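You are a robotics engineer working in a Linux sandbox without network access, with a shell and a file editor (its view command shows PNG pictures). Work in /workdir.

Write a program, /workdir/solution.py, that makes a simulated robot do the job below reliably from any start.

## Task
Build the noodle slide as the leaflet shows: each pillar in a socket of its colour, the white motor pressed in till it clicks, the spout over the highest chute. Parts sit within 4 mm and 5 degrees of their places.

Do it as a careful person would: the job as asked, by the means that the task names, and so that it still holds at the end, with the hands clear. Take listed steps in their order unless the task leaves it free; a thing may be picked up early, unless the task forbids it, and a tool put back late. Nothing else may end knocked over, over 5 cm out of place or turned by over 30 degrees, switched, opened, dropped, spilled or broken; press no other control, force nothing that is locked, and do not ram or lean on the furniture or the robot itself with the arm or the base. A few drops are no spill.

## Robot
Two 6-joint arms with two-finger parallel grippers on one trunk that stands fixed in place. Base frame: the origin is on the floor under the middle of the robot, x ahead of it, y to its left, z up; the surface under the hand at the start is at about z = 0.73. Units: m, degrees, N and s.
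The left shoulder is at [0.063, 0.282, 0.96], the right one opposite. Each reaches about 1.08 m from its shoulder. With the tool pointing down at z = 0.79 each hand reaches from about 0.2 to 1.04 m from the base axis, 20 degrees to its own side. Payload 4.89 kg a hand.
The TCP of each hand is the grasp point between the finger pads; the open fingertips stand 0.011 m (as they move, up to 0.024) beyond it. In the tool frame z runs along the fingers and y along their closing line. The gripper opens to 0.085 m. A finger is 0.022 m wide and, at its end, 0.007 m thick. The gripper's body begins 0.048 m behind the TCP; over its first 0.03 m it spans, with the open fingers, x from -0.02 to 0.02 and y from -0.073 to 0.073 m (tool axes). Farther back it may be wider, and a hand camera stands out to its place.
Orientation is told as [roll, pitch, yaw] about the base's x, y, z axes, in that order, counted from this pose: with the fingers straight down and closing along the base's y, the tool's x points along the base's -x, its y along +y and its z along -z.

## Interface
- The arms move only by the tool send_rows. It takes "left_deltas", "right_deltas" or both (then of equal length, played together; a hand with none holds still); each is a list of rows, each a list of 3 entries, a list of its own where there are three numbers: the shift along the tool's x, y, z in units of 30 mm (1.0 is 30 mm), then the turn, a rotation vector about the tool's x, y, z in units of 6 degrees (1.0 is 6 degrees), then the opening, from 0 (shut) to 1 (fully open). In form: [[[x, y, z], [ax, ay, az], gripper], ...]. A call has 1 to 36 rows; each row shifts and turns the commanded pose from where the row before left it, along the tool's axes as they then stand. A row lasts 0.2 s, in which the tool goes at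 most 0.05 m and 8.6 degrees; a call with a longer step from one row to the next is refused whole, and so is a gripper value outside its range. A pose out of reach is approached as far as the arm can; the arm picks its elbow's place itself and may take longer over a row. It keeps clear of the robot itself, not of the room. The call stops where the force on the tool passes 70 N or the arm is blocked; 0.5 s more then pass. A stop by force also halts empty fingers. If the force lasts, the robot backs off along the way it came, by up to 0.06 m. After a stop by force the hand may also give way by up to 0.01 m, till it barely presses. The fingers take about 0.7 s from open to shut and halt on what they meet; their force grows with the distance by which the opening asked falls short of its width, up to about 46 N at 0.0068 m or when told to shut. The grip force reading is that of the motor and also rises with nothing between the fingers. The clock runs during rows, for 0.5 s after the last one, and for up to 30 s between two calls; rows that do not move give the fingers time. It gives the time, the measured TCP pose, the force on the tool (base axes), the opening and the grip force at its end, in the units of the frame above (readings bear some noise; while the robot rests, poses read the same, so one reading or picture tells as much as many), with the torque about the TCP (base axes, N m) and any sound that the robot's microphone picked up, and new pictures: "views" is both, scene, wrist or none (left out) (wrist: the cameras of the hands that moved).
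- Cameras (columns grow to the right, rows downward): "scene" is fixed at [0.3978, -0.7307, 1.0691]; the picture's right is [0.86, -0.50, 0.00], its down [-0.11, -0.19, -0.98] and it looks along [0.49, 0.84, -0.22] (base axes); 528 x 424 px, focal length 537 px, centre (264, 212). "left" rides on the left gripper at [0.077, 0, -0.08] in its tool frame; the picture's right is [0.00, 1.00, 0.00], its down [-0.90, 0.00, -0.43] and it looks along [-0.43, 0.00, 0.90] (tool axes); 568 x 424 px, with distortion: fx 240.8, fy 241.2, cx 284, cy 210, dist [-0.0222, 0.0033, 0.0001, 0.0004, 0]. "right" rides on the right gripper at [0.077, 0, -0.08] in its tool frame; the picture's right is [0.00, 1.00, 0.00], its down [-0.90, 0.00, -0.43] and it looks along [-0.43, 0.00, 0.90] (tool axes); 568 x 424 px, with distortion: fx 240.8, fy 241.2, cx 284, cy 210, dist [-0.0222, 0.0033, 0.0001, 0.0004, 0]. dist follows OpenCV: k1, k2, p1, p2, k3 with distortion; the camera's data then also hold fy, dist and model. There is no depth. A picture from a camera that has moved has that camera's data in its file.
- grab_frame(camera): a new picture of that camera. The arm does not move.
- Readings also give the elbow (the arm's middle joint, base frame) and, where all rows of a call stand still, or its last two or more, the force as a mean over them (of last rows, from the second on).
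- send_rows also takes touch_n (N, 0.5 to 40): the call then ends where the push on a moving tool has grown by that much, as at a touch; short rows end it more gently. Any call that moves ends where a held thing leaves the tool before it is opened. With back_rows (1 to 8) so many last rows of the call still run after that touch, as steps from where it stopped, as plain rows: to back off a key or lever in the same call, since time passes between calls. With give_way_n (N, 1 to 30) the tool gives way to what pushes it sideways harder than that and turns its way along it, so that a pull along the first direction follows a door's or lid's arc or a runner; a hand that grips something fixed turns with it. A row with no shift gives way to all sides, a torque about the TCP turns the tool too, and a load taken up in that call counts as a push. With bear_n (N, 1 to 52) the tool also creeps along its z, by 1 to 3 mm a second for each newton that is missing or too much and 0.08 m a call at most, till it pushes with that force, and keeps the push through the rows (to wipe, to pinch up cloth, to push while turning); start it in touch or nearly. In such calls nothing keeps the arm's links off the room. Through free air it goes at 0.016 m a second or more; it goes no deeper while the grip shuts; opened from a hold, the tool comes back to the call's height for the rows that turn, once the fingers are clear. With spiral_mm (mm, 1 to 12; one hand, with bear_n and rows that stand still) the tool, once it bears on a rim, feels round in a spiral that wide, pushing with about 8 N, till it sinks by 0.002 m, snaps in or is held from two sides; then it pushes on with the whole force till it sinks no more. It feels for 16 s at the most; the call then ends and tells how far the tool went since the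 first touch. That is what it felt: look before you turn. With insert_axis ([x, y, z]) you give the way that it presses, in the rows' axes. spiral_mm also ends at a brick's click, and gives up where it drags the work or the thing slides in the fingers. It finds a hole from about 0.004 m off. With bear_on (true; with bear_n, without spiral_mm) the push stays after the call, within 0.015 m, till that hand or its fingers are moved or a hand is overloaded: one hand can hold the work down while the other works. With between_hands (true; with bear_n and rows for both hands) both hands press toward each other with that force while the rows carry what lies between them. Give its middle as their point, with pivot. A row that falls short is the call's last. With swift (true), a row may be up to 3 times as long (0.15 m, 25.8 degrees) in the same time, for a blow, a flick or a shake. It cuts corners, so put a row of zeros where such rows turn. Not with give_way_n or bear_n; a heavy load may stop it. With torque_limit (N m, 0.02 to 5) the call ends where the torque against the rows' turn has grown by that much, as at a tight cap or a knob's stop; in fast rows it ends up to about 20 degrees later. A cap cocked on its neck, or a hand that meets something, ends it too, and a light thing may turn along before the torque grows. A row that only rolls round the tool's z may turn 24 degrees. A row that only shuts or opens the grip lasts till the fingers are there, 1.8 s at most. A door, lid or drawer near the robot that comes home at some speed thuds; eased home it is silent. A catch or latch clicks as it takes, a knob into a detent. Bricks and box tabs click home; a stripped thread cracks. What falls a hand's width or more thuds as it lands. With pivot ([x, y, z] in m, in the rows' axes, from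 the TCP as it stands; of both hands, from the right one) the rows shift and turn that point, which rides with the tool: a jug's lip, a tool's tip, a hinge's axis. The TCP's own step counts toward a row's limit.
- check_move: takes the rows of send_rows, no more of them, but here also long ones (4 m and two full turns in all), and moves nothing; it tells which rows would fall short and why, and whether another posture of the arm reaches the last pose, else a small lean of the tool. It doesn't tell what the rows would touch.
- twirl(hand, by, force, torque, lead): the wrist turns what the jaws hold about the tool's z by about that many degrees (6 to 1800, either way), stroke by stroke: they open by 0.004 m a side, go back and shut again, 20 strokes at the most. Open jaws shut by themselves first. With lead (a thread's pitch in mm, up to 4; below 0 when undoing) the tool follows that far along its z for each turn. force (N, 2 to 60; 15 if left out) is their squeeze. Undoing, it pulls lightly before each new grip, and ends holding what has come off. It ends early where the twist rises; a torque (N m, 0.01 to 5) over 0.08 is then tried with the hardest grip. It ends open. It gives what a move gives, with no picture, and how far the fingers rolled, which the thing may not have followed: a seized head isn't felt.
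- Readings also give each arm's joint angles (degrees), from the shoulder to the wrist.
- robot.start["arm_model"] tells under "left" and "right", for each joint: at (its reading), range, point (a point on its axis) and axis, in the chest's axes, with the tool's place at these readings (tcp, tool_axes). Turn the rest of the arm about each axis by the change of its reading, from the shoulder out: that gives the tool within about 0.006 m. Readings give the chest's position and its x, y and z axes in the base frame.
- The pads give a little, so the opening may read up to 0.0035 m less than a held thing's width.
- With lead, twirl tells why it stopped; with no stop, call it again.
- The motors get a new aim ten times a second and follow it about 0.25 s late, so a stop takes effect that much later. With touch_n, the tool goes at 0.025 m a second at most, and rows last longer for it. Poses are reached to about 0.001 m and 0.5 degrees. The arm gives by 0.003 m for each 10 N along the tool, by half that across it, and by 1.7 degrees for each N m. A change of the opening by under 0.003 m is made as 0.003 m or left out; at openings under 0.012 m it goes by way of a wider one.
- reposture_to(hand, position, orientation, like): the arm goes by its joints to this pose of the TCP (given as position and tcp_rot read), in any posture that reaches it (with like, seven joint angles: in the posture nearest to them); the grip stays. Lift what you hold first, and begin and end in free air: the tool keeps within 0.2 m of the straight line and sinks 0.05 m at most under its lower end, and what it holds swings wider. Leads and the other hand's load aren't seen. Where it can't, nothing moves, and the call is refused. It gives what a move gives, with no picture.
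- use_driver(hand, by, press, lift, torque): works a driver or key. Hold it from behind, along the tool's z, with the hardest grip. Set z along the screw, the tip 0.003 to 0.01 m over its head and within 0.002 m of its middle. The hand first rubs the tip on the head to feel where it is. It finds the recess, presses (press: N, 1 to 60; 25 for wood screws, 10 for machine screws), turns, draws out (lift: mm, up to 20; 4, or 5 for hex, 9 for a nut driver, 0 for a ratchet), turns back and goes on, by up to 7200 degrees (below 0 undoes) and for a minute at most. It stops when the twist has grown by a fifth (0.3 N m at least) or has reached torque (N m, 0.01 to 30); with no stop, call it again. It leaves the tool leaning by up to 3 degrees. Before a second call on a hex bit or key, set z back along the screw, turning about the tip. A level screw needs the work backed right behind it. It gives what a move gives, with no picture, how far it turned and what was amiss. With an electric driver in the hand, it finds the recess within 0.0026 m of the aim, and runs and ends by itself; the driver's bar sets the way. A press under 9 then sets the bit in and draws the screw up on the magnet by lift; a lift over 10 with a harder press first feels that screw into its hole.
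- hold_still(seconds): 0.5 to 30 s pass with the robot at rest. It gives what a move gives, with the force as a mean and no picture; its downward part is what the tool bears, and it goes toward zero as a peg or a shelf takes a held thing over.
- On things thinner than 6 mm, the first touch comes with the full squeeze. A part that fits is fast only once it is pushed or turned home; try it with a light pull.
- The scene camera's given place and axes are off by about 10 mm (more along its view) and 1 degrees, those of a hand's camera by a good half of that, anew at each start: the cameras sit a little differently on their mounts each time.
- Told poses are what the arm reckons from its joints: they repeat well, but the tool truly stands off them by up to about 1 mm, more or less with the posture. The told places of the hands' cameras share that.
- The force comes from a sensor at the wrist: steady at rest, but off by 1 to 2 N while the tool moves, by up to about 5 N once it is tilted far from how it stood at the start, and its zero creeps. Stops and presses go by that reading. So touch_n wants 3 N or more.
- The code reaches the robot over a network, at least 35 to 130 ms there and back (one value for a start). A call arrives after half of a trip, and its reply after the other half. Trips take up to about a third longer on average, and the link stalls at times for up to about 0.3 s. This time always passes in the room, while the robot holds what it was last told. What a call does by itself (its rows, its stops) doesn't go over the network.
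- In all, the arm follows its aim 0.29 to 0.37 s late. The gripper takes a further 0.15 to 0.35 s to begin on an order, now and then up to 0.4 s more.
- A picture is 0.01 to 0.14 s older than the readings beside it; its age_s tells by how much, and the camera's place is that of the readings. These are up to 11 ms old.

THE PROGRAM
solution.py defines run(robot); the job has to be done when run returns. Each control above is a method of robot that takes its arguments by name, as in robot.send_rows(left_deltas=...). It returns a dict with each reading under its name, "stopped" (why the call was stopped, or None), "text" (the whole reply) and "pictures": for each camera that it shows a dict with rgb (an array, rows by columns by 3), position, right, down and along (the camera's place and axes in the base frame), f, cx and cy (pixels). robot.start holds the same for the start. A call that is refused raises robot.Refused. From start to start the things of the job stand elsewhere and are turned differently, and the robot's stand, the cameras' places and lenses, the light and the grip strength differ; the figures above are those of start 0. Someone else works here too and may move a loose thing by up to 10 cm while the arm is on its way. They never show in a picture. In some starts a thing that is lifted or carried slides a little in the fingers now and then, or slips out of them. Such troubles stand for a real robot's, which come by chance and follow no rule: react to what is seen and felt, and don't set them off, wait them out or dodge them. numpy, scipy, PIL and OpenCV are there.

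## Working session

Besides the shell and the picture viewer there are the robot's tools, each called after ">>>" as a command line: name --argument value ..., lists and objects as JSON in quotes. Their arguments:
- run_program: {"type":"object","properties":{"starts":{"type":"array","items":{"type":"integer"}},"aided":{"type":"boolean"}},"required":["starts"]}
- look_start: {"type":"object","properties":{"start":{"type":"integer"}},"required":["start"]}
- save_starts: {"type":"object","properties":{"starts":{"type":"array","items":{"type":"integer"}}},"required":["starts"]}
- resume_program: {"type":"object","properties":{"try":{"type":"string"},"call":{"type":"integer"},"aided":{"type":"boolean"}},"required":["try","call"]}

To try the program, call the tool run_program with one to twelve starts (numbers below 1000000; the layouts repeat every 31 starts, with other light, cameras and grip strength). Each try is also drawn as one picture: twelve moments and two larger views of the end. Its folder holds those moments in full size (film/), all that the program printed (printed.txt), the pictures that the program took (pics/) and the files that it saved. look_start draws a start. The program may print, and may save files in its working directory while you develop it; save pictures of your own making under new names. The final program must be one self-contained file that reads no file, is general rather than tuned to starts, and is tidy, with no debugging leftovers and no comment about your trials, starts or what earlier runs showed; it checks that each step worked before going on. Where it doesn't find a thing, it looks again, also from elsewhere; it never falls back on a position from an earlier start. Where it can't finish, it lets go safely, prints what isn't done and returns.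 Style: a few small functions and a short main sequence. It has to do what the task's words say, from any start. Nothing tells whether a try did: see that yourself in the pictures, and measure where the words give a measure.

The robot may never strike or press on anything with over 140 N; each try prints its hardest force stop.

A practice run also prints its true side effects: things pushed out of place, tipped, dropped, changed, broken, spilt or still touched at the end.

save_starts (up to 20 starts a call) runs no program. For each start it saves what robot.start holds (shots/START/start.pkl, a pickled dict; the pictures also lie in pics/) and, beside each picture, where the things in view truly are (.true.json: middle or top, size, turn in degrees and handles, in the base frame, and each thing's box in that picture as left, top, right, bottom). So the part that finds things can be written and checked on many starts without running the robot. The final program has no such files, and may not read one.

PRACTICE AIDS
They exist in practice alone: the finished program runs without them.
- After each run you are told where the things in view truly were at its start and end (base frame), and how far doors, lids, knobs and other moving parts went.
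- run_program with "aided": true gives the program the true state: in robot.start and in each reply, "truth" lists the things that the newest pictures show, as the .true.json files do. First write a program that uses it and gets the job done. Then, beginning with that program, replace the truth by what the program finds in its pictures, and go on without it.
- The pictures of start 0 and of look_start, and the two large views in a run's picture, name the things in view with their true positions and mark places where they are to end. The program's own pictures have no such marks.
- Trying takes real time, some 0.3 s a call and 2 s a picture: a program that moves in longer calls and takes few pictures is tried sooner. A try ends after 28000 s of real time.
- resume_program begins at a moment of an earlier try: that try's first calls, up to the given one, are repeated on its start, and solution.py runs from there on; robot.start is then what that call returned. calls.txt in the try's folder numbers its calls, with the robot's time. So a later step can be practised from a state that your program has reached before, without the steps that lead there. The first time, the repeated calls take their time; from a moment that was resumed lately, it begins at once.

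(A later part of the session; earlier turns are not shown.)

```bash
cd /workdir && ls && wc -l src/*.py && cat build.py ed.py && cat src/a_geo.py src/b_arm.py
```

```text
__pycache__
build.py
core.py
d_survey.py
d_sv.py
dev.py
ed.py
geo.py
ld.py
mock.py
o1.txt
o2.txt
off.py
pics
runs
shots
solution.py
src
start0
stats.pkl
t1.py
t10.py
t11.py
t12.py
t13.py
t14.py
t15.py
t16.py
t2.py
t3.py
t4.py
t5.py
t6.py
t7.py
t8.py
t9.py
v
x_all.pkl
x_all2.pkl
x_tub.pkl
  150 src/a_geo.py
   89 src/b_arm.py
  220 src/c_kit.py
  159 src/d_view.py
  140 src/e_find.py
  121 src/f_plan.py
   81 src/g_hand.py
  131 src/h_site.py
  107 src/i_work.py
 1198 total
"""build.py [dev file]: joins src/*.py into solution.py; a dev file is appended for practice runs"""
import glob,sys
txt=''.join(open(f).read() for f in sorted(glob.glob('/workdir/src/*.py')))
open('/workdir/core.py','w').write(txt)
if len(sys.argv)>1 and sys.argv[1]=='-': sys.exit()
if len(sys.argv)>1: txt+='\n\n'+open(sys.argv[1]).read()
open('/workdir/solution.py','w').write(txt)
print(len(txt.splitlines()),'lines')
def sub(f,*pairs):
    s=open('/workdir/'+f).read()
    for a,b in zip(pairs[::2],pairs[1::2]):
        assert s.count(a)==1,(f,s.count(a),a);s=s.replace(a,b)
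    open('/workdir/'+f,'w').write(s)
def cut(f,a,b,new):
    s=open('/workdir/'+f).read();i=s.index(a);j=s.index(b,i) if b else len(s)
    open('/workdir/'+f,'w').write(s[:i]+new+s[j:])
"""Builds the noodle slide of the leaflet, finding and checking every part with the hand cameras."""
import itertools
from collections import namedtuple

import cv2
import numpy as np
from scipy.sparse.csgraph import dijkstra
from scipy.spatial.transform import Rotation

MM = 0.001
FAR = 9.0
TABLE_Z = 0.73
UP = np.array([0.0, 0.0, 1.0])


class Trouble(Exception):
    """A step did not work out."""


# ---------------------------------------------------------------- frames and solids

def frame(at=(0, 0, 0), turn=(0, 0, 0)):
    """Pose matrix from a place in mm and a rotation vector in degrees; both may be stacks."""
    at, turn = np.broadcast_arrays(np.asarray(at, float), np.asarray(turn, float))
    pose = np.zeros(at.shape[:-1] + (4, 4))
    pose[..., :3, :3] = Rotation.from_rotvec(np.radians(turn).reshape(-1, 3)).as_matrix().reshape(at.shape + (3,))
    pose[..., :3, 3] = at * MM
    pose[..., 3, 3] = 1
    return pose


def spins(count):
    return frame(turn=np.outer(np.arange(count) * 360 / count, UP))


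def carried(pose, points):
    return points @ np.swapaxes(pose[..., :3, :3], -1, -2) + pose[..., None, :3, 3]


def shifted(pose, by):
    pose = pose.copy()
    pose[..., :3, 3] += by
    return pose


def turn_between(a, b):
    """Rotation vector in degrees, in the axes of a, that turns a into b."""
    return np.degrees(Rotation.from_matrix(np.swapaxes(a[..., :3, :3], -1, -2) @ b[..., :3, :3]).as_rotvec())


def length(v):
    return np.linalg.norm(v, axis=-1)


def unit(v):
    return v / (length(v)[..., None] + 1e-12)


def angle(a, b):
    return np.degrees(np.arccos(np.clip((unit(a) * unit(b)).sum(-1), -1, 1)))


Solid = namedtuple("Solid", "pose low high radius bore colour role")  # a box cut by a tube about its z


def box(low, high, colour, pose=np.eye(4), role="body"):
    """Roles: a body takes up room and shows edges, paint only shows edges, filler only takes up room."""
    return Solid(pose, np.array(low) * MM, np.array(high) * MM, FAR, 0.0, colour, role)


def rod(radius, bottom, top, colour, pose=np.eye(4), role="body", bore=0):
    solid = box((-radius, -radius, bottom), (radius, radius, top), colour, pose, role)
    return solid._replace(radius=radius * MM, bore=bore * MM)


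def disc(radius, height, colour, pose=np.eye(4)):
    return rod(radius, height - 0.1, height + 0.1, colour, pose, "paint")


def posed(pose, solids):
    return [solid._replace(pose=pose @ solid.pose) for solid in solids]


def corners(solid):
    """Points whose hull is the solid."""
    if solid.radius < FAR:
        rim = np.clip(solid.radius * RING, solid.low, solid.high)[::2]
        points = [(x, y, z) for x, y, _ in rim for z in (solid.low[2], solid.high[2])]
    else:
        points = list(itertools.product(*zip(solid.low, solid.high)))
    return carried(solid.pose, np.array(points))


def distance(points, solids, up_to=0.12):
    """How far each point is from the nearest of the solids, as far as that is under the given length."""
    flat = points.reshape(-1, 3)
    nearest, low, high = np.full(len(flat), up_to ** 2), flat.min(0) - up_to, flat.max(0) + up_to
    order = np.argsort(flat[:, 2])
    x, y, z = flat[order].T.copy()
    for solid in solids:
        middle = solid.pose[:3] @ np.append((solid.low + solid.high) / 2, 1)
        extent = abs(solid.pose[:3, :3]) @ (solid.high - solid.low) / 2
        if solid.role != "paint" and (middle - extent < high).all() and (middle + extent > low).all():
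            count = np.searchsorted(z, middle[2] + extent[2] + up_to)
            near = np.flatnonzero((abs(x[:count] - middle[0]) < extent[0] + up_to) & (abs(y[:count] - middle[1]) < extent[1] + up_to))
            local = solid.pose[:3, :3].T @ (np.stack([x[near], y[near], z[near]]) - solid.pose[:3, 3:])
            out = np.maximum(np.maximum(solid.low[:, None] - local, local - solid.high[:, None]), 0) ** 2
            beyond = np.maximum(np.sqrt(local[0] ** 2 + local[1] ** 2) - solid.radius, 0) ** 2
            nearest[order[near]] = np.minimum(nearest[order[near]], np.maximum(out[0] + out[1], beyond) + out[2])
    return np.sqrt(nearest).reshape(points.shape[:-1])


def clearance(centres, radii, solids, up_to=0.04):
    """For each set of spheres, the least gap to the solids."""
    gaps = np.full(len(centres), up_to)
    for group in (radii < 0.011, radii >= 0.011):
        if group.any() and len(centres):
            apart = distance(centres[:, group], solids, up_to + radii[group].max())
            gaps = np.minimum(gaps, (apart - radii[group]).min(1))
    return gaps


def cast(origin, rays, solids):
    """Range and index of the first solid that each ray meets (FAR where it meets none)."""
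    poses, low, high, radius, bore = (np.array([solid[i] for solid in solids]) for i in range(5))
    toward = carried(poses, (low + high)[:, None] / 2)[:, 0] - origin
    grazing = np.sqrt(np.maximum(length(toward) ** 2 - length(high - low) ** 2 / 4, 0))
    which, ray = np.nonzero(toward @ rays.T >= np.where(grazing > 0, grazing, -FAR)[:, None])
    start = ((origin - poses[:, None, :3, 3]) @ poses[:, :3, :3])[which, 0]
    way = np.einsum("ni,nij->nj", rays[ray], poses[which, :3, :3]) + 1e-12
    a, b = (low[which] - start) / way, (high[which] - start) / way
    square = (way[:, :2] ** 2).sum(1)
    middle = -(way[:, :2] * start[:, :2]).sum(1) / square
    half, hollow = (np.sqrt(np.maximum(middle ** 2 - ((start[:, :2] ** 2).sum(1) - r[which] ** 2) / square, 0)) for r in (radius, bore))
    enter = np.maximum(np.minimum(a, b).max(1), middle - half)
    enter = np.where(abs(enter - middle) < hollow, middle + hollow, enter)
    leave = np.minimum(np.maximum(a, b).min(1), middle + half)
    ranges = np.full((len(solids), len(rays)), FAR)
    ranges[which, ray] = np.where((enter < leave) & (enter > 0), enter, FAR)
    return ranges.min(0), ranges.argmin(0)


def beads(start, end, radius, spacing=None):
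    """Spheres (x, y, z, radius) in a row."""
    start, end = np.array(start, float), np.array(end, float)
    count = int(np.ceil(length(end - start) / (spacing or 1.2 * radius))) + 1
    return np.c_[np.linspace(start, end, count), np.full(count, radius)]


RING = spins(32)[:, :3, 0]

# ---------------------------------------------------------------- the arm's geometry

UPPER_ARM, FOREARM, ELBOW_SIDE, WRIST_SIDE, WRIST_LINK, TOOL_LENGTH = 0.425, 0.392, 0.007, 0.134, 0.1, 0.242
JOINT_LOW = np.radians([-60, -40, 10, -115, 22, -170])
JOINT_HIGH = np.radians([75, 105, 150, 65, 158, 170])
FULL_OPENING = 0.085
CAMERA_MOUNT = frame((77, 0, -80), (0, -25.5, 0)) @ frame(turn=(0, 0, 90))
TOOL_DOWN = frame(turn=(0, 180, 0))


def fingertip(opening):
    """How far the fingertips stand beyond the TCP."""
    return np.sqrt(0.0575 ** 2 - (opening / 2 - 0.0057) ** 2) - 0.033


def hand_hull(opening):
    """Spheres that fill the gripper with its camera, in the tool frame."""
    half, tip, share = opening / 2 / MM, fingertip(opening) / MM, opening / FULL_OPENING
    crank = (57 + 6 * share, -64 - 23 * share)
    rows = [beads((x, half + 4, tip - 3.5), (x, half + 4, tip - 35), 5, 8) for x in (-7.5, 0, 7.5)]
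    rows.append(beads((0, half + 6, tip - 14), (0, half + 8, tip - 34), 7))
    for x in (-1, 1):
        rows += [beads((6 * x, half + 11, tip - 39), (7 * x, half + 25, tip - 51), 7.5),
                 beads((8 * x, half + 26, tip - 58), (8 * x, *crank), 7.5),
                 beads((13 * x, half + 7.5, tip - 45), (13 * x, 20, -70), 7.5)]
    rows += [beads((0, 0, -82), (0, 40, -82), 20), beads((-22, 16, -103), (22, 16, -103), 16, 44)]
    finger = np.vstack(rows)
    body = [beads((0, 0, -125), (0, 0, -285), 44, 40), beads((-40, 0, -83), (-40, 0, -106), 21),
            beads((75, 0, -92), (75, 0, -92), 25), beads((48, 0, -104), (48, 0, -104), 12)]
    return np.vstack([finger, finger * (1, -1, 1, 1), *body]) * MM


class Arm:
    """Kinematics on the elbow-up branch. Joints: pan, shoulder, elbow, wrist pitch, wrist bend, roll."""

    def __init__(self, side, start):
        self.side = side
        self.base = np.add(start["chest position"], start["arm_model"][side]["point"][0])
        self.mirror = np.array([1, -1 if side == "left" else 1, 1])

    @staticmethod
    def plane(pan):
        zero = np.zeros_like(pan)
        return np.stack([np.cos(pan), np.sin(pan), zero], -1), np.stack([-np.sin(pan), np.cos(pan), zero], -1)

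    def joints(self, tool):
        """Joint angles for tool poses, with the elbow stretched where a pose is out of reach."""
        x_axis, z_axis = tool[..., :3, 0] * self.mirror, tool[..., :3, 2] * self.mirror
        wrist = (tool[..., :3, 3] - self.base) * self.mirror - TOOL_LENGTH * z_axis
        pan = np.arctan2(wrist[..., 1], wrist[..., 0]) - np.arcsin(np.minimum(WRIST_SIDE / length(wrist[..., :2]), 1))
        ahead, inward = self.plane(pan)
        link = unit(np.cross(z_axis, inward))
        wrist = wrist - WRIST_LINK * link
        out, up = (wrist * ahead).sum(-1), wrist[..., 2]
        elbow = np.arccos(np.clip((out ** 2 + up ** 2 - UPPER_ARM ** 2 - FOREARM ** 2) / (2 * UPPER_ARM * FOREARM), -1, 1))
        shoulder = np.arctan2(out, up) - np.arctan2(FOREARM * np.sin(elbow), UPPER_ARM + FOREARM * np.cos(elbow))
        pitch = np.arctan2(-link[..., 2], (link * ahead).sum(-1))
        bend = np.radians(angle(z_axis, inward))
        roll = np.arctan2((x_axis * np.cross(link, z_axis)).sum(-1), -(x_axis * link).sum(-1))
        return np.stack([pan, shoulder, elbow, pitch, bend, roll], -1)

    @staticmethod
    def allowed(joints):
        return ((joints > JOINT_LOW) & (joints < JOINT_HIGH)).all(-1)

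    def chain(self, joints):
        """Tool poses and the spheres that fill forearm and wrist."""
        pan, shoulder, elbow, pitch, bend, roll = (joints[..., i, None] for i in range(6))
        ahead, inward = self.plane(pan[..., 0])
        joint = ELBOW_SIDE * inward + UPPER_ARM * (np.sin(shoulder) * ahead + np.cos(shoulder) * UP)
        first = joint + FOREARM * (np.sin(shoulder + elbow) * ahead + np.cos(shoulder + elbow) * UP)
        second = first + (WRIST_SIDE - ELBOW_SIDE) * inward
        link = np.cos(pitch) * ahead - np.sin(pitch) * UP
        z_axis = np.cos(bend) * inward + np.sin(bend) * np.cross(inward, link)
        x_axis = np.sin(roll) * np.cross(link, z_axis) - np.cos(roll) * link
        tool = np.zeros(joints.shape[:-1] + (4, 4))
        tool[..., :3, 0], tool[..., :3, 2] = x_axis * self.mirror, z_axis * self.mirror
        tool[..., :3, 1] = np.cross(tool[..., :3, 2], tool[..., :3, 0])
        tool[..., :3, 3] = (second + WRIST_LINK * link + TOOL_LENGTH * z_axis) * self.mirror + self.base
        tool[..., 3, 3] = 1
        links = ([joint + share * (first - joint) for share in np.linspace(0, 1, 9)]
                 + [first + step * inward for step in (-0.02, 0.045, 0.09)]
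                 + [second + step * link for step in (-0.02, 0.02, 0.06)])
        return tool, np.stack(links, -2) * self.mirror + self.base


LINK_RADII = np.array([0.07, 0.06] + [0.048] * 7 + [0.05] * 6)
```

```bash
cd /workdir && cat src/c_kit.py src/d_view.py
```

```text
# ---------------------------------------------------------------- the kit (sizes in mm)

PILLAR_LENGTH = {"red": 50, "yellow": 97, "white": 144, "blue": 191, "black": 240}
SOCKETS = {"red": [(-55, -30), (-55, 40)], "yellow": [(-10, -85), (60, -85)], "white": [(115, -40), (115, 30)],
           "blue": [(70, 85), (0, 85)], "black": [(30, 0)]}
FLOW = {"red": 90, "yellow": 180, "white": -90, "blue": 0}
MOTOR_RING, BASKET_RING, TUB_FLOOR = (-118, 85), (-55, 93), 12
RACK_TOP, CHUTE_RACK_TOP = 29, 22
RACK_HOLES = ([(x, y, 12.2) for x in (0, -152) for y in (-90, -30, 30, 90)]
              + [(-76, 90, 12.2), (-76, 30, 6), (-76, -90, 6), (-228, -90, 6), (-228, 90, 6)])
CHUTE_HOLES = [(x, y, 6) for x in (-105, -35, 35, 105) for y in (-35, 35)]
TILTS = (0, 15, 30, 45, 60)
TROUGH = frame((-17, 0, 40), (0, 95, 0))


class Thing:
    """A rigid thing made of solids. Its pose is None while it has not been found; it moves with its carrier.

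    rests are the ways in which it may stand on the table or in a rack, falls those in which it may lie after a fall."""

    def __init__(self, name, shape, rests=(np.eye(4),), falls=(), round_=False):
        self.name, self.shape, self.rests, self.falls, self.round = name, shape, list(rests), list(falls), round_
        self.carrier = self.local = None
        lines = [line for solid in shape if solid.role != "filler" for line in creases(solid)]
        self.points, self.tangents = (np.vstack(column) for column in zip(*lines))
        self.middle = (self.points.min(0) + self.points.max(0)) / 2
        self.size = length(self.points - self.middle).max()
        self.swatches = swatches(shape, self.middle, self.size)

    @property
    def pose(self):
        if self.carrier is None:
            return self.local
        return None if self.carrier.pose is None else self.carrier.pose @ self.local

    @pose.setter
    def pose(self, pose):
        if pose is None:
            self.carrier = None
        self.local = pose if self.carrier is None else np.linalg.inv(self.carrier.pose) @ pose

    def ride(self, carrier):
        pose, self.carrier = self.pose, carrier
        self.pose = pose

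    @property
    def centre(self):
        return carried(self.pose, self.middle)[0]

    @property
    def solids(self):
        return [] if self.pose is None else posed(self.pose, self.shape)

    def outline(self, eye):
        """Points and tangents of its creases and of the contours that its rods show to the eye."""
        lines = [(self.points, self.tangents)]
        for solid in self.shape:
            local = (eye - solid.pose[:3, 3]) @ solid.pose[:3, :3]
            if solid.role == "body" and 1.2 * solid.radius < length(local[:2]):
                for bearing in np.arctan2(local[1], local[0]) + np.array([-1, 1]) * np.arccos(solid.radius / length(local[:2])):
                    x, y = solid.radius * np.cos(bearing), solid.radius * np.sin(bearing)
                    if x >= solid.low[0]:
                        lines.append(stroke(solid.pose, (x, y, solid.low[2]), (x, y, solid.high[2])))
        return (np.vstack(column) for column in zip(*lines))


class Part(Thing):
    """A thing to be built in: how wide it is between the fingers, how deep it goes into its seat, how to grip it."""

    def __init__(self, name, shape, width, depth, grips, squeeze=FULL_OPENING, peg=False, **ways):
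        super().__init__(name, shape, **ways)
        self.width, self.depth, self.grasp = width * MM, depth * MM, max(width * MM - squeeze, 0)
        self.opening, self.peg = self.width + 0.018, peg
        back = frame((0, 0, -fingertip(self.width) / MM))
        self.grips, self.grip_costs = np.array([pose @ back for pose, _ in grips]), np.array([cost for _, cost in grips])
        self.hull = np.vstack([skin(solid) for solid in shape if solid.role != "paint"])


def grips_about(anchor, tilts, insets, spins_=(0,), cost=0):
    """Poses of the fingertips, with their costs: leaning about the closing line, and reaching past the anchor."""
    return [(frame(anchor, (0, 0, spin)) @ frame(turn=(0, side * tilt, 0)) @ TOOL_DOWN @ frame((0, 0, inset)),
             cost + (tilt / 35) ** 2 + (side * tilt == 45) + (max(insets) - inset) / 8)
            for spin in spins_ for tilt in tilts for side in ((-1, 1) if tilt else (1,)) for inset in insets]


def skin(solid):
    """Small spheres all over a rod."""
    ring = np.clip(solid.radius * RING[::4], solid.low, solid.high) * (1, 1, 0)
    heights = np.linspace(solid.low[2], solid.high[2], int(np.ceil((solid.high[2] - solid.low[2]) / 0.025)) + 1)
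    points = carried(solid.pose, np.vstack([ring + z * UP for z in heights]))
    return np.c_[points, np.full(len(points), MM)]


def stroke(pose, start, end):
    start, end = carried(pose, np.array([start, end]))
    count = int(np.clip(length(end - start) / 0.005, 1, 16))
    return start + np.outer((np.arange(count) + 0.5) / count, end - start), np.tile(unit(end - start), (count, 1))


def creases(solid):
    spans = [(low, high) if high - low > 0.0005 else (high,) for low, high in zip(solid.low, solid.high)]
    if solid.radius < FAR:
        ring = RING[::1 if solid.radius > 0.015 else 2]
        ring = ring[ring[:, 0] * solid.radius >= solid.low[0] - 1e-6]
        circles = [(solid.radius, z) for z in spans[2]] + [(solid.bore, solid.high[2])] * (solid.bore > 0)
        return [(carried(solid.pose, ring * radius + z * UP), np.cross(UP, ring) @ solid.pose[:3, :3].T) for radius, z in circles]
    pairs = itertools.combinations(itertools.product(*spans), 2)
    return [stroke(solid.pose, a, b) for a, b in pairs if np.count_nonzero(np.subtract(a, b)) == 1]


def swatches(shape, middle, size):
    """Points spread over the surface of a shape: for each colour, the points and the ways from which they show."""
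    dice = np.random.default_rng(0)
    hulls = [corners(solid) for solid in shape]
    aims = np.vstack([dice.dirichlet(np.full(len(hull), 0.1), 12) @ hull for hull in hulls])
    found = {}
    for way in unit(dice.normal(size=(40, 3))):
        eye = middle + (0.3 + size) * way
        rays = unit(aims + dice.normal(0, 0.001, aims.shape) - eye)
        for ray, reach, index in zip(rays, *cast(eye, rays, shape)):
            if reach < FAR and shape[index].colour not in ("any", "board"):
                found.setdefault(shape[index].colour, []).append((eye + reach * ray, way))
    return {colour: dice.permutation(np.array(rows))[:240] for colour, rows in found.items()}


def lying(height, tilt=90, spin=0):
    return frame((0, 0, height), (0, tilt, 0)) @ frame(turn=(0, 0, spin))


def make_tub():
    shape = [box((-150, -130, 0), (150, 130, TUB_FLOOR), "board", role="filler")]
    for side in (-1, 1):
        shape += [box((-4, -138, 0), (4, 138, 36), "any", frame((154 * side, 0, 0))),
                  box((-158, -4, 0), (158, 4, 36), "any", frame((0, 134 * side, 0)))]
    rings = [(place, 17.5, 12.2, 32, colour) for colour, places in SOCKETS.items() for place in places]
    for place, outer, inner, top, colour in rings + [(MOTOR_RING, 27, 23.3, 18.5, "any"), (BASKET_RING, 30.5, 25.7, 14, "any")]:
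        shape.append(rod(outer, TUB_FLOOR, top, colour, frame((*place, 0)), bore=inner))
    return Thing("tub", shape)


def make_leaflet():
    lean = frame(turn=(0, 29.5, 0))
    shape = [box((0, -212, 0), (0.2, 212, 304), "any", lean), box((2, -200, 0), (60, 200, 290), "any", lean, "filler"),
             box((-0.1, -212, 0), (0, 212, 100), "paper", lean, "filler"), box((-25, -237, -1), (15, 237, 0), "wood", role="filler")]
    return Thing("leaflet", shape)


def make_rack(name, low, high, holes):
    """A board with holes (x, y, radius)."""
    rack = Thing(name, [box(low, high, "board")] + [disc(radius, high[2], "any", frame((x, y, 0))) for x, y, radius in holes])
    rack.holes = [((x, y, high[2]), radius) for x, y, radius in holes]
    return rack


def make_pillar(colour):
    top = PILLAR_LENGTH[colour]
    shape = [rod(12, 0, top, "green"), rod(12.1, top - 17.8, top - 3.3, colour, role="paint"),
             rod(11.9, top - 1, top + 0.05, "cream", role="filler"), disc(6, top, "any")]
    grips = grips_about((0, 0, top - 11), TILTS, (4, 10, 16))
    return Part(colour + " pillar", shape, 24, 20, grips, rests=[frame((0, 0, 2.5))], falls=[lying(12)], round_=True)


def make_riser():
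    shape = [rod(14, 0, 100, "white"), rod(5.8, -22, 0, "white"), rod(13.9, 99, 100.05, "any", role="filler"), disc(6, 100, "any")]
    grips = grips_about((0, 0, 88), TILTS, (4, 10, 16))
    return Part("riser", shape, 28, 22, grips, peg=True, rests=[frame((0, 0, RACK_TOP))], falls=[lying(14)], round_=True)


def make_motor():
    shape = [rod(23, 0, 48, "white"), rod(20.3, 48, 50, "white"), disc(6, 50, "any")]
    grips = grips_about((0, 0, 37), TILTS, (4, 9, 14))
    return Part("motor", shape, 46, 8, grips, falls=[lying(23), lying(50, 180)], round_=True)


def make_basket():
    shape = [disc(25, 0.5, "any"), rod(24.9, 0, 20, "brown", role="filler"), rod(26.8, 20, 39.8, "brown", role="filler"),
             rod(29, 39.8, 40, "rim", bore=25.7)]
    grips = grips_about((0, 0, 37), TILTS, (7, 11, 15))
    return Part("basket", shape, 58, 4, grips, squeeze=0.004, falls=[lying(25, 84), lying(40, 180)], round_=True)


def trough(radius, start, end, colour, role, bore=0):
    """The lower half of a rod along a chute."""
    return rod(radius, start, end, colour, TROUGH, role, bore)._replace(low=np.array([0, -radius, start]) * MM)


def make_chute():
    shape = [trough(21, -95, 95, "cream", "body", 17.3), trough(17.3, -95, -92, "cream", "filler"),
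             trough(21.1, -94.9, 94.9, "green", "filler", 21), box((-0.2, -17, -95), (0, 17, -91.5), "rim", TROUGH, "paint")]
    for side in (-1, 1):
        shape += [box((-0.2, 19.2 * side - 1.8, -95), (0, 19.2 * side + 1.8, 95), "rim", TROUGH, "paint"),
                  rod(9, 0, 17, "green", frame((35 * side, 0, 0))), rod(5.8, -15, 0, "any", frame((35 * side, 0, 0)))]
    grips = [grip for along in (-45, 0, 45) for grip in
             grips_about((along - 14, 0, 40 - 0.087 * along), TILTS[:-1], (9, 15), (0, 180), abs(along) / 25)]
    return Part("chute", shape, 42, 15, grips, rests=[frame((0, 0, 19))])


def make_spout():
    shape = [rod(14, 0, 36, "white"), rod(5.8, -22, 0, "white"),
             rod(4.5, 12, 62, "white", frame((0, 0, 25), (0, 90, 0))), rod(4.5, 10, 25, "white", frame((62, 0, 0)))]
    grips = grips_about((0, 0, 24), TILTS[:3], (10, 15), (0, 180))
    for tilt, height, inset in ((40, -3, -3.5), (50, 1.5, 0), (60, 4.2, 1.5), (75, 6.3, 6), (90, 7, 9)):
        grips += grips_about((0, 0, height), [tilt], [inset], (-98, -82, 82, 98))
    return Part("spout", shape, 28, 22, grips, peg=True, rests=[frame((0, 0, RACK_TOP)), lying(14, 90, 82), lying(14, 90, -82)])


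def make_dish():
    shape = [rod(27.5, 5.5, 21.5, "red"), rod(16, 0, 5.5, "red", role="filler"), rod(5.5, -14, 0, "any"), disc(24.5, 21.5, "green")]
    rests = [lying(15, 41), frame((0, 0, 14)), frame((0, 0, RACK_TOP))]
    return Part("dish", shape, 56, 14, grips_about((0, 0, 14), TILTS, (6, 12)), peg=True, rests=rests, falls=[lying(22, 180)], round_=True)


def make_kit():
    """The things by kind, in the order in which they are easiest to tell apart."""
    pillars = {colour: [make_pillar(colour) for _ in SOCKETS[colour]] for colour in ("black", "blue", "white", "yellow")}
    return {"tub": [make_tub()], "leaflet": [make_leaflet()], **pillars, "dish": [make_dish()],
            "red": [make_pillar("red"), make_pillar("red")], "chute": [make_chute() for _ in FLOW],
            "riser": [make_riser(), make_riser()], "motor": [make_motor()], "basket": [make_basket()], "spout": [make_spout()]}


# ---------------------------------------------------------------- pictures and fitting shapes to them

TONE_AXES = np.float32([[1, -1, 0], [0, 1, -1], [1 / 3, 1 / 3, 1 / 3]]).T
COLOURS = {  # mean and spread of log(red / green), log(green / blue) and log brightness, less those of the table
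    "wood": ((0.02, 0.04, -0.2), (0.11, 0.18, 0.7)),
    "cream": ((-0.18, -0.12, 0.3), (0.06, 0.12, 0.45)), "white": ((-0.19, -0.33, 0.2), (0.08, 0.13, 0.5)),
    "green": ((-0.42, 0.55, -0.5), (0.17, 0.35, 0.7)), "red": ((0.75, 0, -0.6), (0.25, 0.35, 0.7)),
    "blue": ((-0.55, -0.9, -0.35), (0.2, 0.27, 0.7)), "yellow": ((0, 1.1, -0.3), (0.13, 0.45, 0.7)),
    "black": ((-0.14, -0.25, -1.1), (0.12, 0.2, 0.45))}
TABLE_SPOTS = np.mgrid[0.6:1.05:0.015, -0.45:0.55:0.015, TABLE_Z:TABLE_Z + 0.01].reshape(3, -1).T
SURVEY_VIEWS = 9


class View:
    """A picture of a hand camera, freed of distortion, with the hand's own fingers masked."""

    def __init__(self, picture, hand):
        self.hand, self.tool = hand, hand.pose
        self.focal = np.array([picture["f"], picture["fy"]])
        self.centre = np.array([picture["cx"], picture["cy"]]) - 0.5
        self.lens = np.vstack([np.c_[np.diag(self.focal), self.centre], UP])
        self.rgb = cv2.GaussianBlur(cv2.undistort(picture["rgb"], self.lens, np.array(picture["dist"])), (0, 0), 0.5)
        self.open = self.unhidden(hand_hull(hand.width))
        self.colours = self.classify()

    def unhidden(self, hull):
        """Marks the pixels that look past the hand."""
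        height, width = self.rgb.shape[:2]
        pixels = np.mgrid[1.5:width:4, 1.5:height:4].T
        rays = unit(np.dstack([(pixels - self.centre) / self.focal, np.ones(pixels.shape[:2])]))
        hull = hull[hull[:, 0] < 0.04]
        centres = carried(np.linalg.inv(self.hand.mount), hull[:, :3])
        hidden = (rays @ centres.T > np.sqrt(length(centres) ** 2 - (hull[:, 3] + 0.0015) ** 2)).any(-1)
        return np.pad(cv2.resize(np.uint8(~hidden), (width, height))[4:-4, 4:-4], 4)

    def classify(self):
        """For each colour of the kit, how likely each pixel shows it, judged against the wood of the table."""
        tones = np.log(self.rgb + np.float32(6)) @ TONE_AXES
        table = self.sample(self.open, self.project(TABLE_SPOTS)[0]) > 0
        self.hand.tints.append(self.sample(tones, self.project(TABLE_SPOTS[table])[0]))
        tones[..., :2] -= np.median(np.vstack(self.hand.tints[:SURVEY_VIEWS]), 0)[:2]
        light = np.where(self.open, tones[..., 2], np.median(tones[self.open > 0, 2]))
        light = cv2.medianBlur((40 * light[::4, ::4]).astype(np.uint8), 41)
        tones[..., 2] -= cv2.resize(light, self.open.shape[::-1]) / np.float32(40)
        odds = {name: np.exp(-0.5 * (((tones - np.float32(mean)) / np.float32(spread)) ** 2) @ np.ones(3, np.float32))
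                for name, (mean, spread) in COLOURS.items()}
        total = sum(odds.values()) + 0.02
        shares = {name: value / total for name, value in odds.items()}
        smooth = cv2.GaussianBlur(tones[..., 2], (0, 0), 0.8)
        shares["rim"] = cv2.blur(np.minimum(cv2.morphologyEx(smooth, cv2.MORPH_GRADIENT, np.ones((3, 3))) / 0.3, 1) ** 2, (3, 3))
        shares["paper"] = shares["white"] + shares["cream"]
        shares["brown"] = (shares["wood"] + shares["black"]) * np.clip(-tones[..., 2] / 0.5, 0, 1)
        return {name: (255 * share).astype(np.uint8) for name, share in shares.items()}

    @property
    def camera(self):
        return self.tool @ self.hand.mount

    def project(self, points):
        camera = self.camera
        local = (points - camera[:3, 3]) @ camera[:3, :3]
        depth = np.maximum(local[..., 2], 1e-3)
        return local[..., :2] / depth[..., None] * self.focal + self.centre, depth

    @staticmethod
    def sample(image, pixels):
        column, row = (np.clip(pixels[..., i] + 0.5, 0, image.shape[1 - i] - 1).astype(int) for i in (0, 1))
        return image[row, column]

    def edges(self, thing, solids):
        """Points and tangents, in the thing's frame, of those of its edges that are in sight."""
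        eye = self.camera[:3, 3]
        points, tangents = thing.outline(carried(np.linalg.inv(thing.pose), eye)[0])
        rays = carried(thing.pose, points) - eye
        inside = self.sample(self.open, self.project(rays + eye)[0]) > 0
        points, tangents, rays = points[inside], tangents[inside], rays[inside]
        aside = 0.0004 * unit(np.cross(rays, tangents @ thing.pose[:3, :3].T))
        free = np.maximum(*(cast(eye, unit(rays + step), solids)[0] for step in (aside, -aside))) > length(rays) - 0.0012
        return points[free], tangents[free]

    def contrast(self, pixels, normals, reach):
        """Steps along the normals, and the change of colour at each."""
        steps = np.arange(-reach - 1, reach + 1.1, 0.5)
        across = pixels[:, None] + steps[:, None] * normals[:, None]
        spots = (across + np.array([-1.0, 0.0, 1.0])[:, None, None, None] * (normals[:, None, ::-1] * (1, -1))).astype(np.float32)
        profile = sum(cv2.remap(self.rgb, spot, None, cv2.INTER_LINEAR, borderMode=cv2.BORDER_REPLICATE) / 3 for spot in spots) + 10
        change = (profile[:, 2:] - profile[:, :-2]) / profile.mean(1, keepdims=True)
        return steps[1:-1], length(change - 0.5 * change.mean(2, keepdims=True))

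    def match(self, points, tangents, reach):
        """For edge points: how far the picture's edge lies off (px), how sure that is, and px per m of shift."""
        pixels = self.project(points)[0]
        normals = unit(self.project(points + 1e-4 * tangents)[0] - pixels)[:, ::-1] * (1, -1)
        pull = np.stack([((self.project(points + 1e-5 * axis)[0] - pixels) * normals).sum(1) for axis in np.eye(3)], 1) / 1e-5
        steps, change = self.contrast(pixels, normals, reach)
        peaks = (change[:, 1:-1] >= change[:, 2:]) & (change[:, 1:-1] > change[:, :-2])
        likely = common_shift(normals, change, reach) if reach > 3 else 0
        merit = peaks * np.sqrt(change[:, 1:-1]) * np.exp(-1.4 * ((steps[1:-1] - likely) / min(reach, 3)) ** 2)
        best = merit.argmax(1) + 1
        before, at, after = (change[np.arange(len(best)), best + k] for k in (-1, 0, 1))
        off = steps[best] + np.clip(0.25 * (before - after) / np.minimum(before - 2 * at + after, -1e-9), -0.5, 0.5)
        return off, peaks.any(1) * np.clip((at - 0.02) / 0.06, 0, 1), pull


def common_shift(normals, change, reach):
    """The shift in the picture that suits all edge points best, told along their normals."""
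    shifts = np.mgrid[-reach:reach + 1, -reach:reach + 1].reshape(2, -1).T
    shifts = shifts[length(shifts) <= reach]
    along = normals @ shifts.T
    votes = np.take_along_axis(np.minimum(change, 0.2), np.rint(2 * (along + reach + 0.5)).astype(int), 1).sum(0)
    return along[:, [np.argmax(votes * np.exp(-0.15 * (length(shifts) / reach) ** 2))]]


def levers(pose, points, pull):
    """How edges move in the picture per mm of shift and per degree of turn about the axes of a pose."""
    points, pull = (points - pose[:3, 3]) @ pose[:3, :3], pull @ pose[:3, :3]
    return np.c_[pull * MM, np.radians(np.cross(points, pull))]


def robust_step(slopes, misses, trust, doubt, moved, scale):
    """The change of parameters that best explains the misses, given their doubt and how far they have moved."""
    step, prior = np.zeros(len(doubt)), (EDGE_NOISE / doubt) ** 2
    for _ in range(6):
        weighted = slopes.T * trust / (1 + ((misses - slopes @ step) / scale) ** 2)
        step = np.linalg.solve(weighted @ slopes + np.diag(prior), weighted @ misses - prior * moved)
    return step


EDGE_NOISE = 1.0
MOUNT_DOUBT = (6, 6, 6, 0.8, 0.8, 0.8)


def fit(thing, views, others, doubt, reaches=(5, 3, 2, 2), pivot=np.eye(4), hand=None):
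    """Moves a thing about a pivot in it, and a hand's camera if given, till its edges match the pictures.

    Returns the share of its edges that the pictures bear out."""
    doubt = np.array(tuple(doubt) + (MOUNT_DOUBT if hand else ()), float) + 1e-3
    moved = np.zeros(len(doubt))
    for index, reach in enumerate(reaches):
        if index % 2 == 0:
            sights = [(view, *view.edges(thing, others + thing.solids)) for view in views]
        terms = []
        for view, points, tangents in sights:
            if len(points):
                points = carried(thing.pose, points)
                off, trust, pull = view.match(points, tangents @ thing.pose[:3, :3].T, reach)
                slopes = np.c_[levers(thing.pose @ pivot, points, pull), -levers(view.camera, points, pull)]
                terms.append((slopes[:, :len(doubt)], off, trust))
        if not terms:
            return 0.0
        slopes, off, trust = (np.concatenate(column) for column in zip(*terms))
        step = robust_step(slopes, off, trust, doubt, moved, 0.25 * min(reach, 6))
        moved += step
        thing.pose = thing.pose @ pivot @ frame(step[:3], step[3:6]) @ np.linalg.inv(pivot)
        if hand:
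            hand.mount = hand.mount @ frame(step[6:9], step[9:])
    return (trust * np.exp(-((off - slopes @ step) / 0.9) ** 2)).sum() / (len(off) + 10)
```

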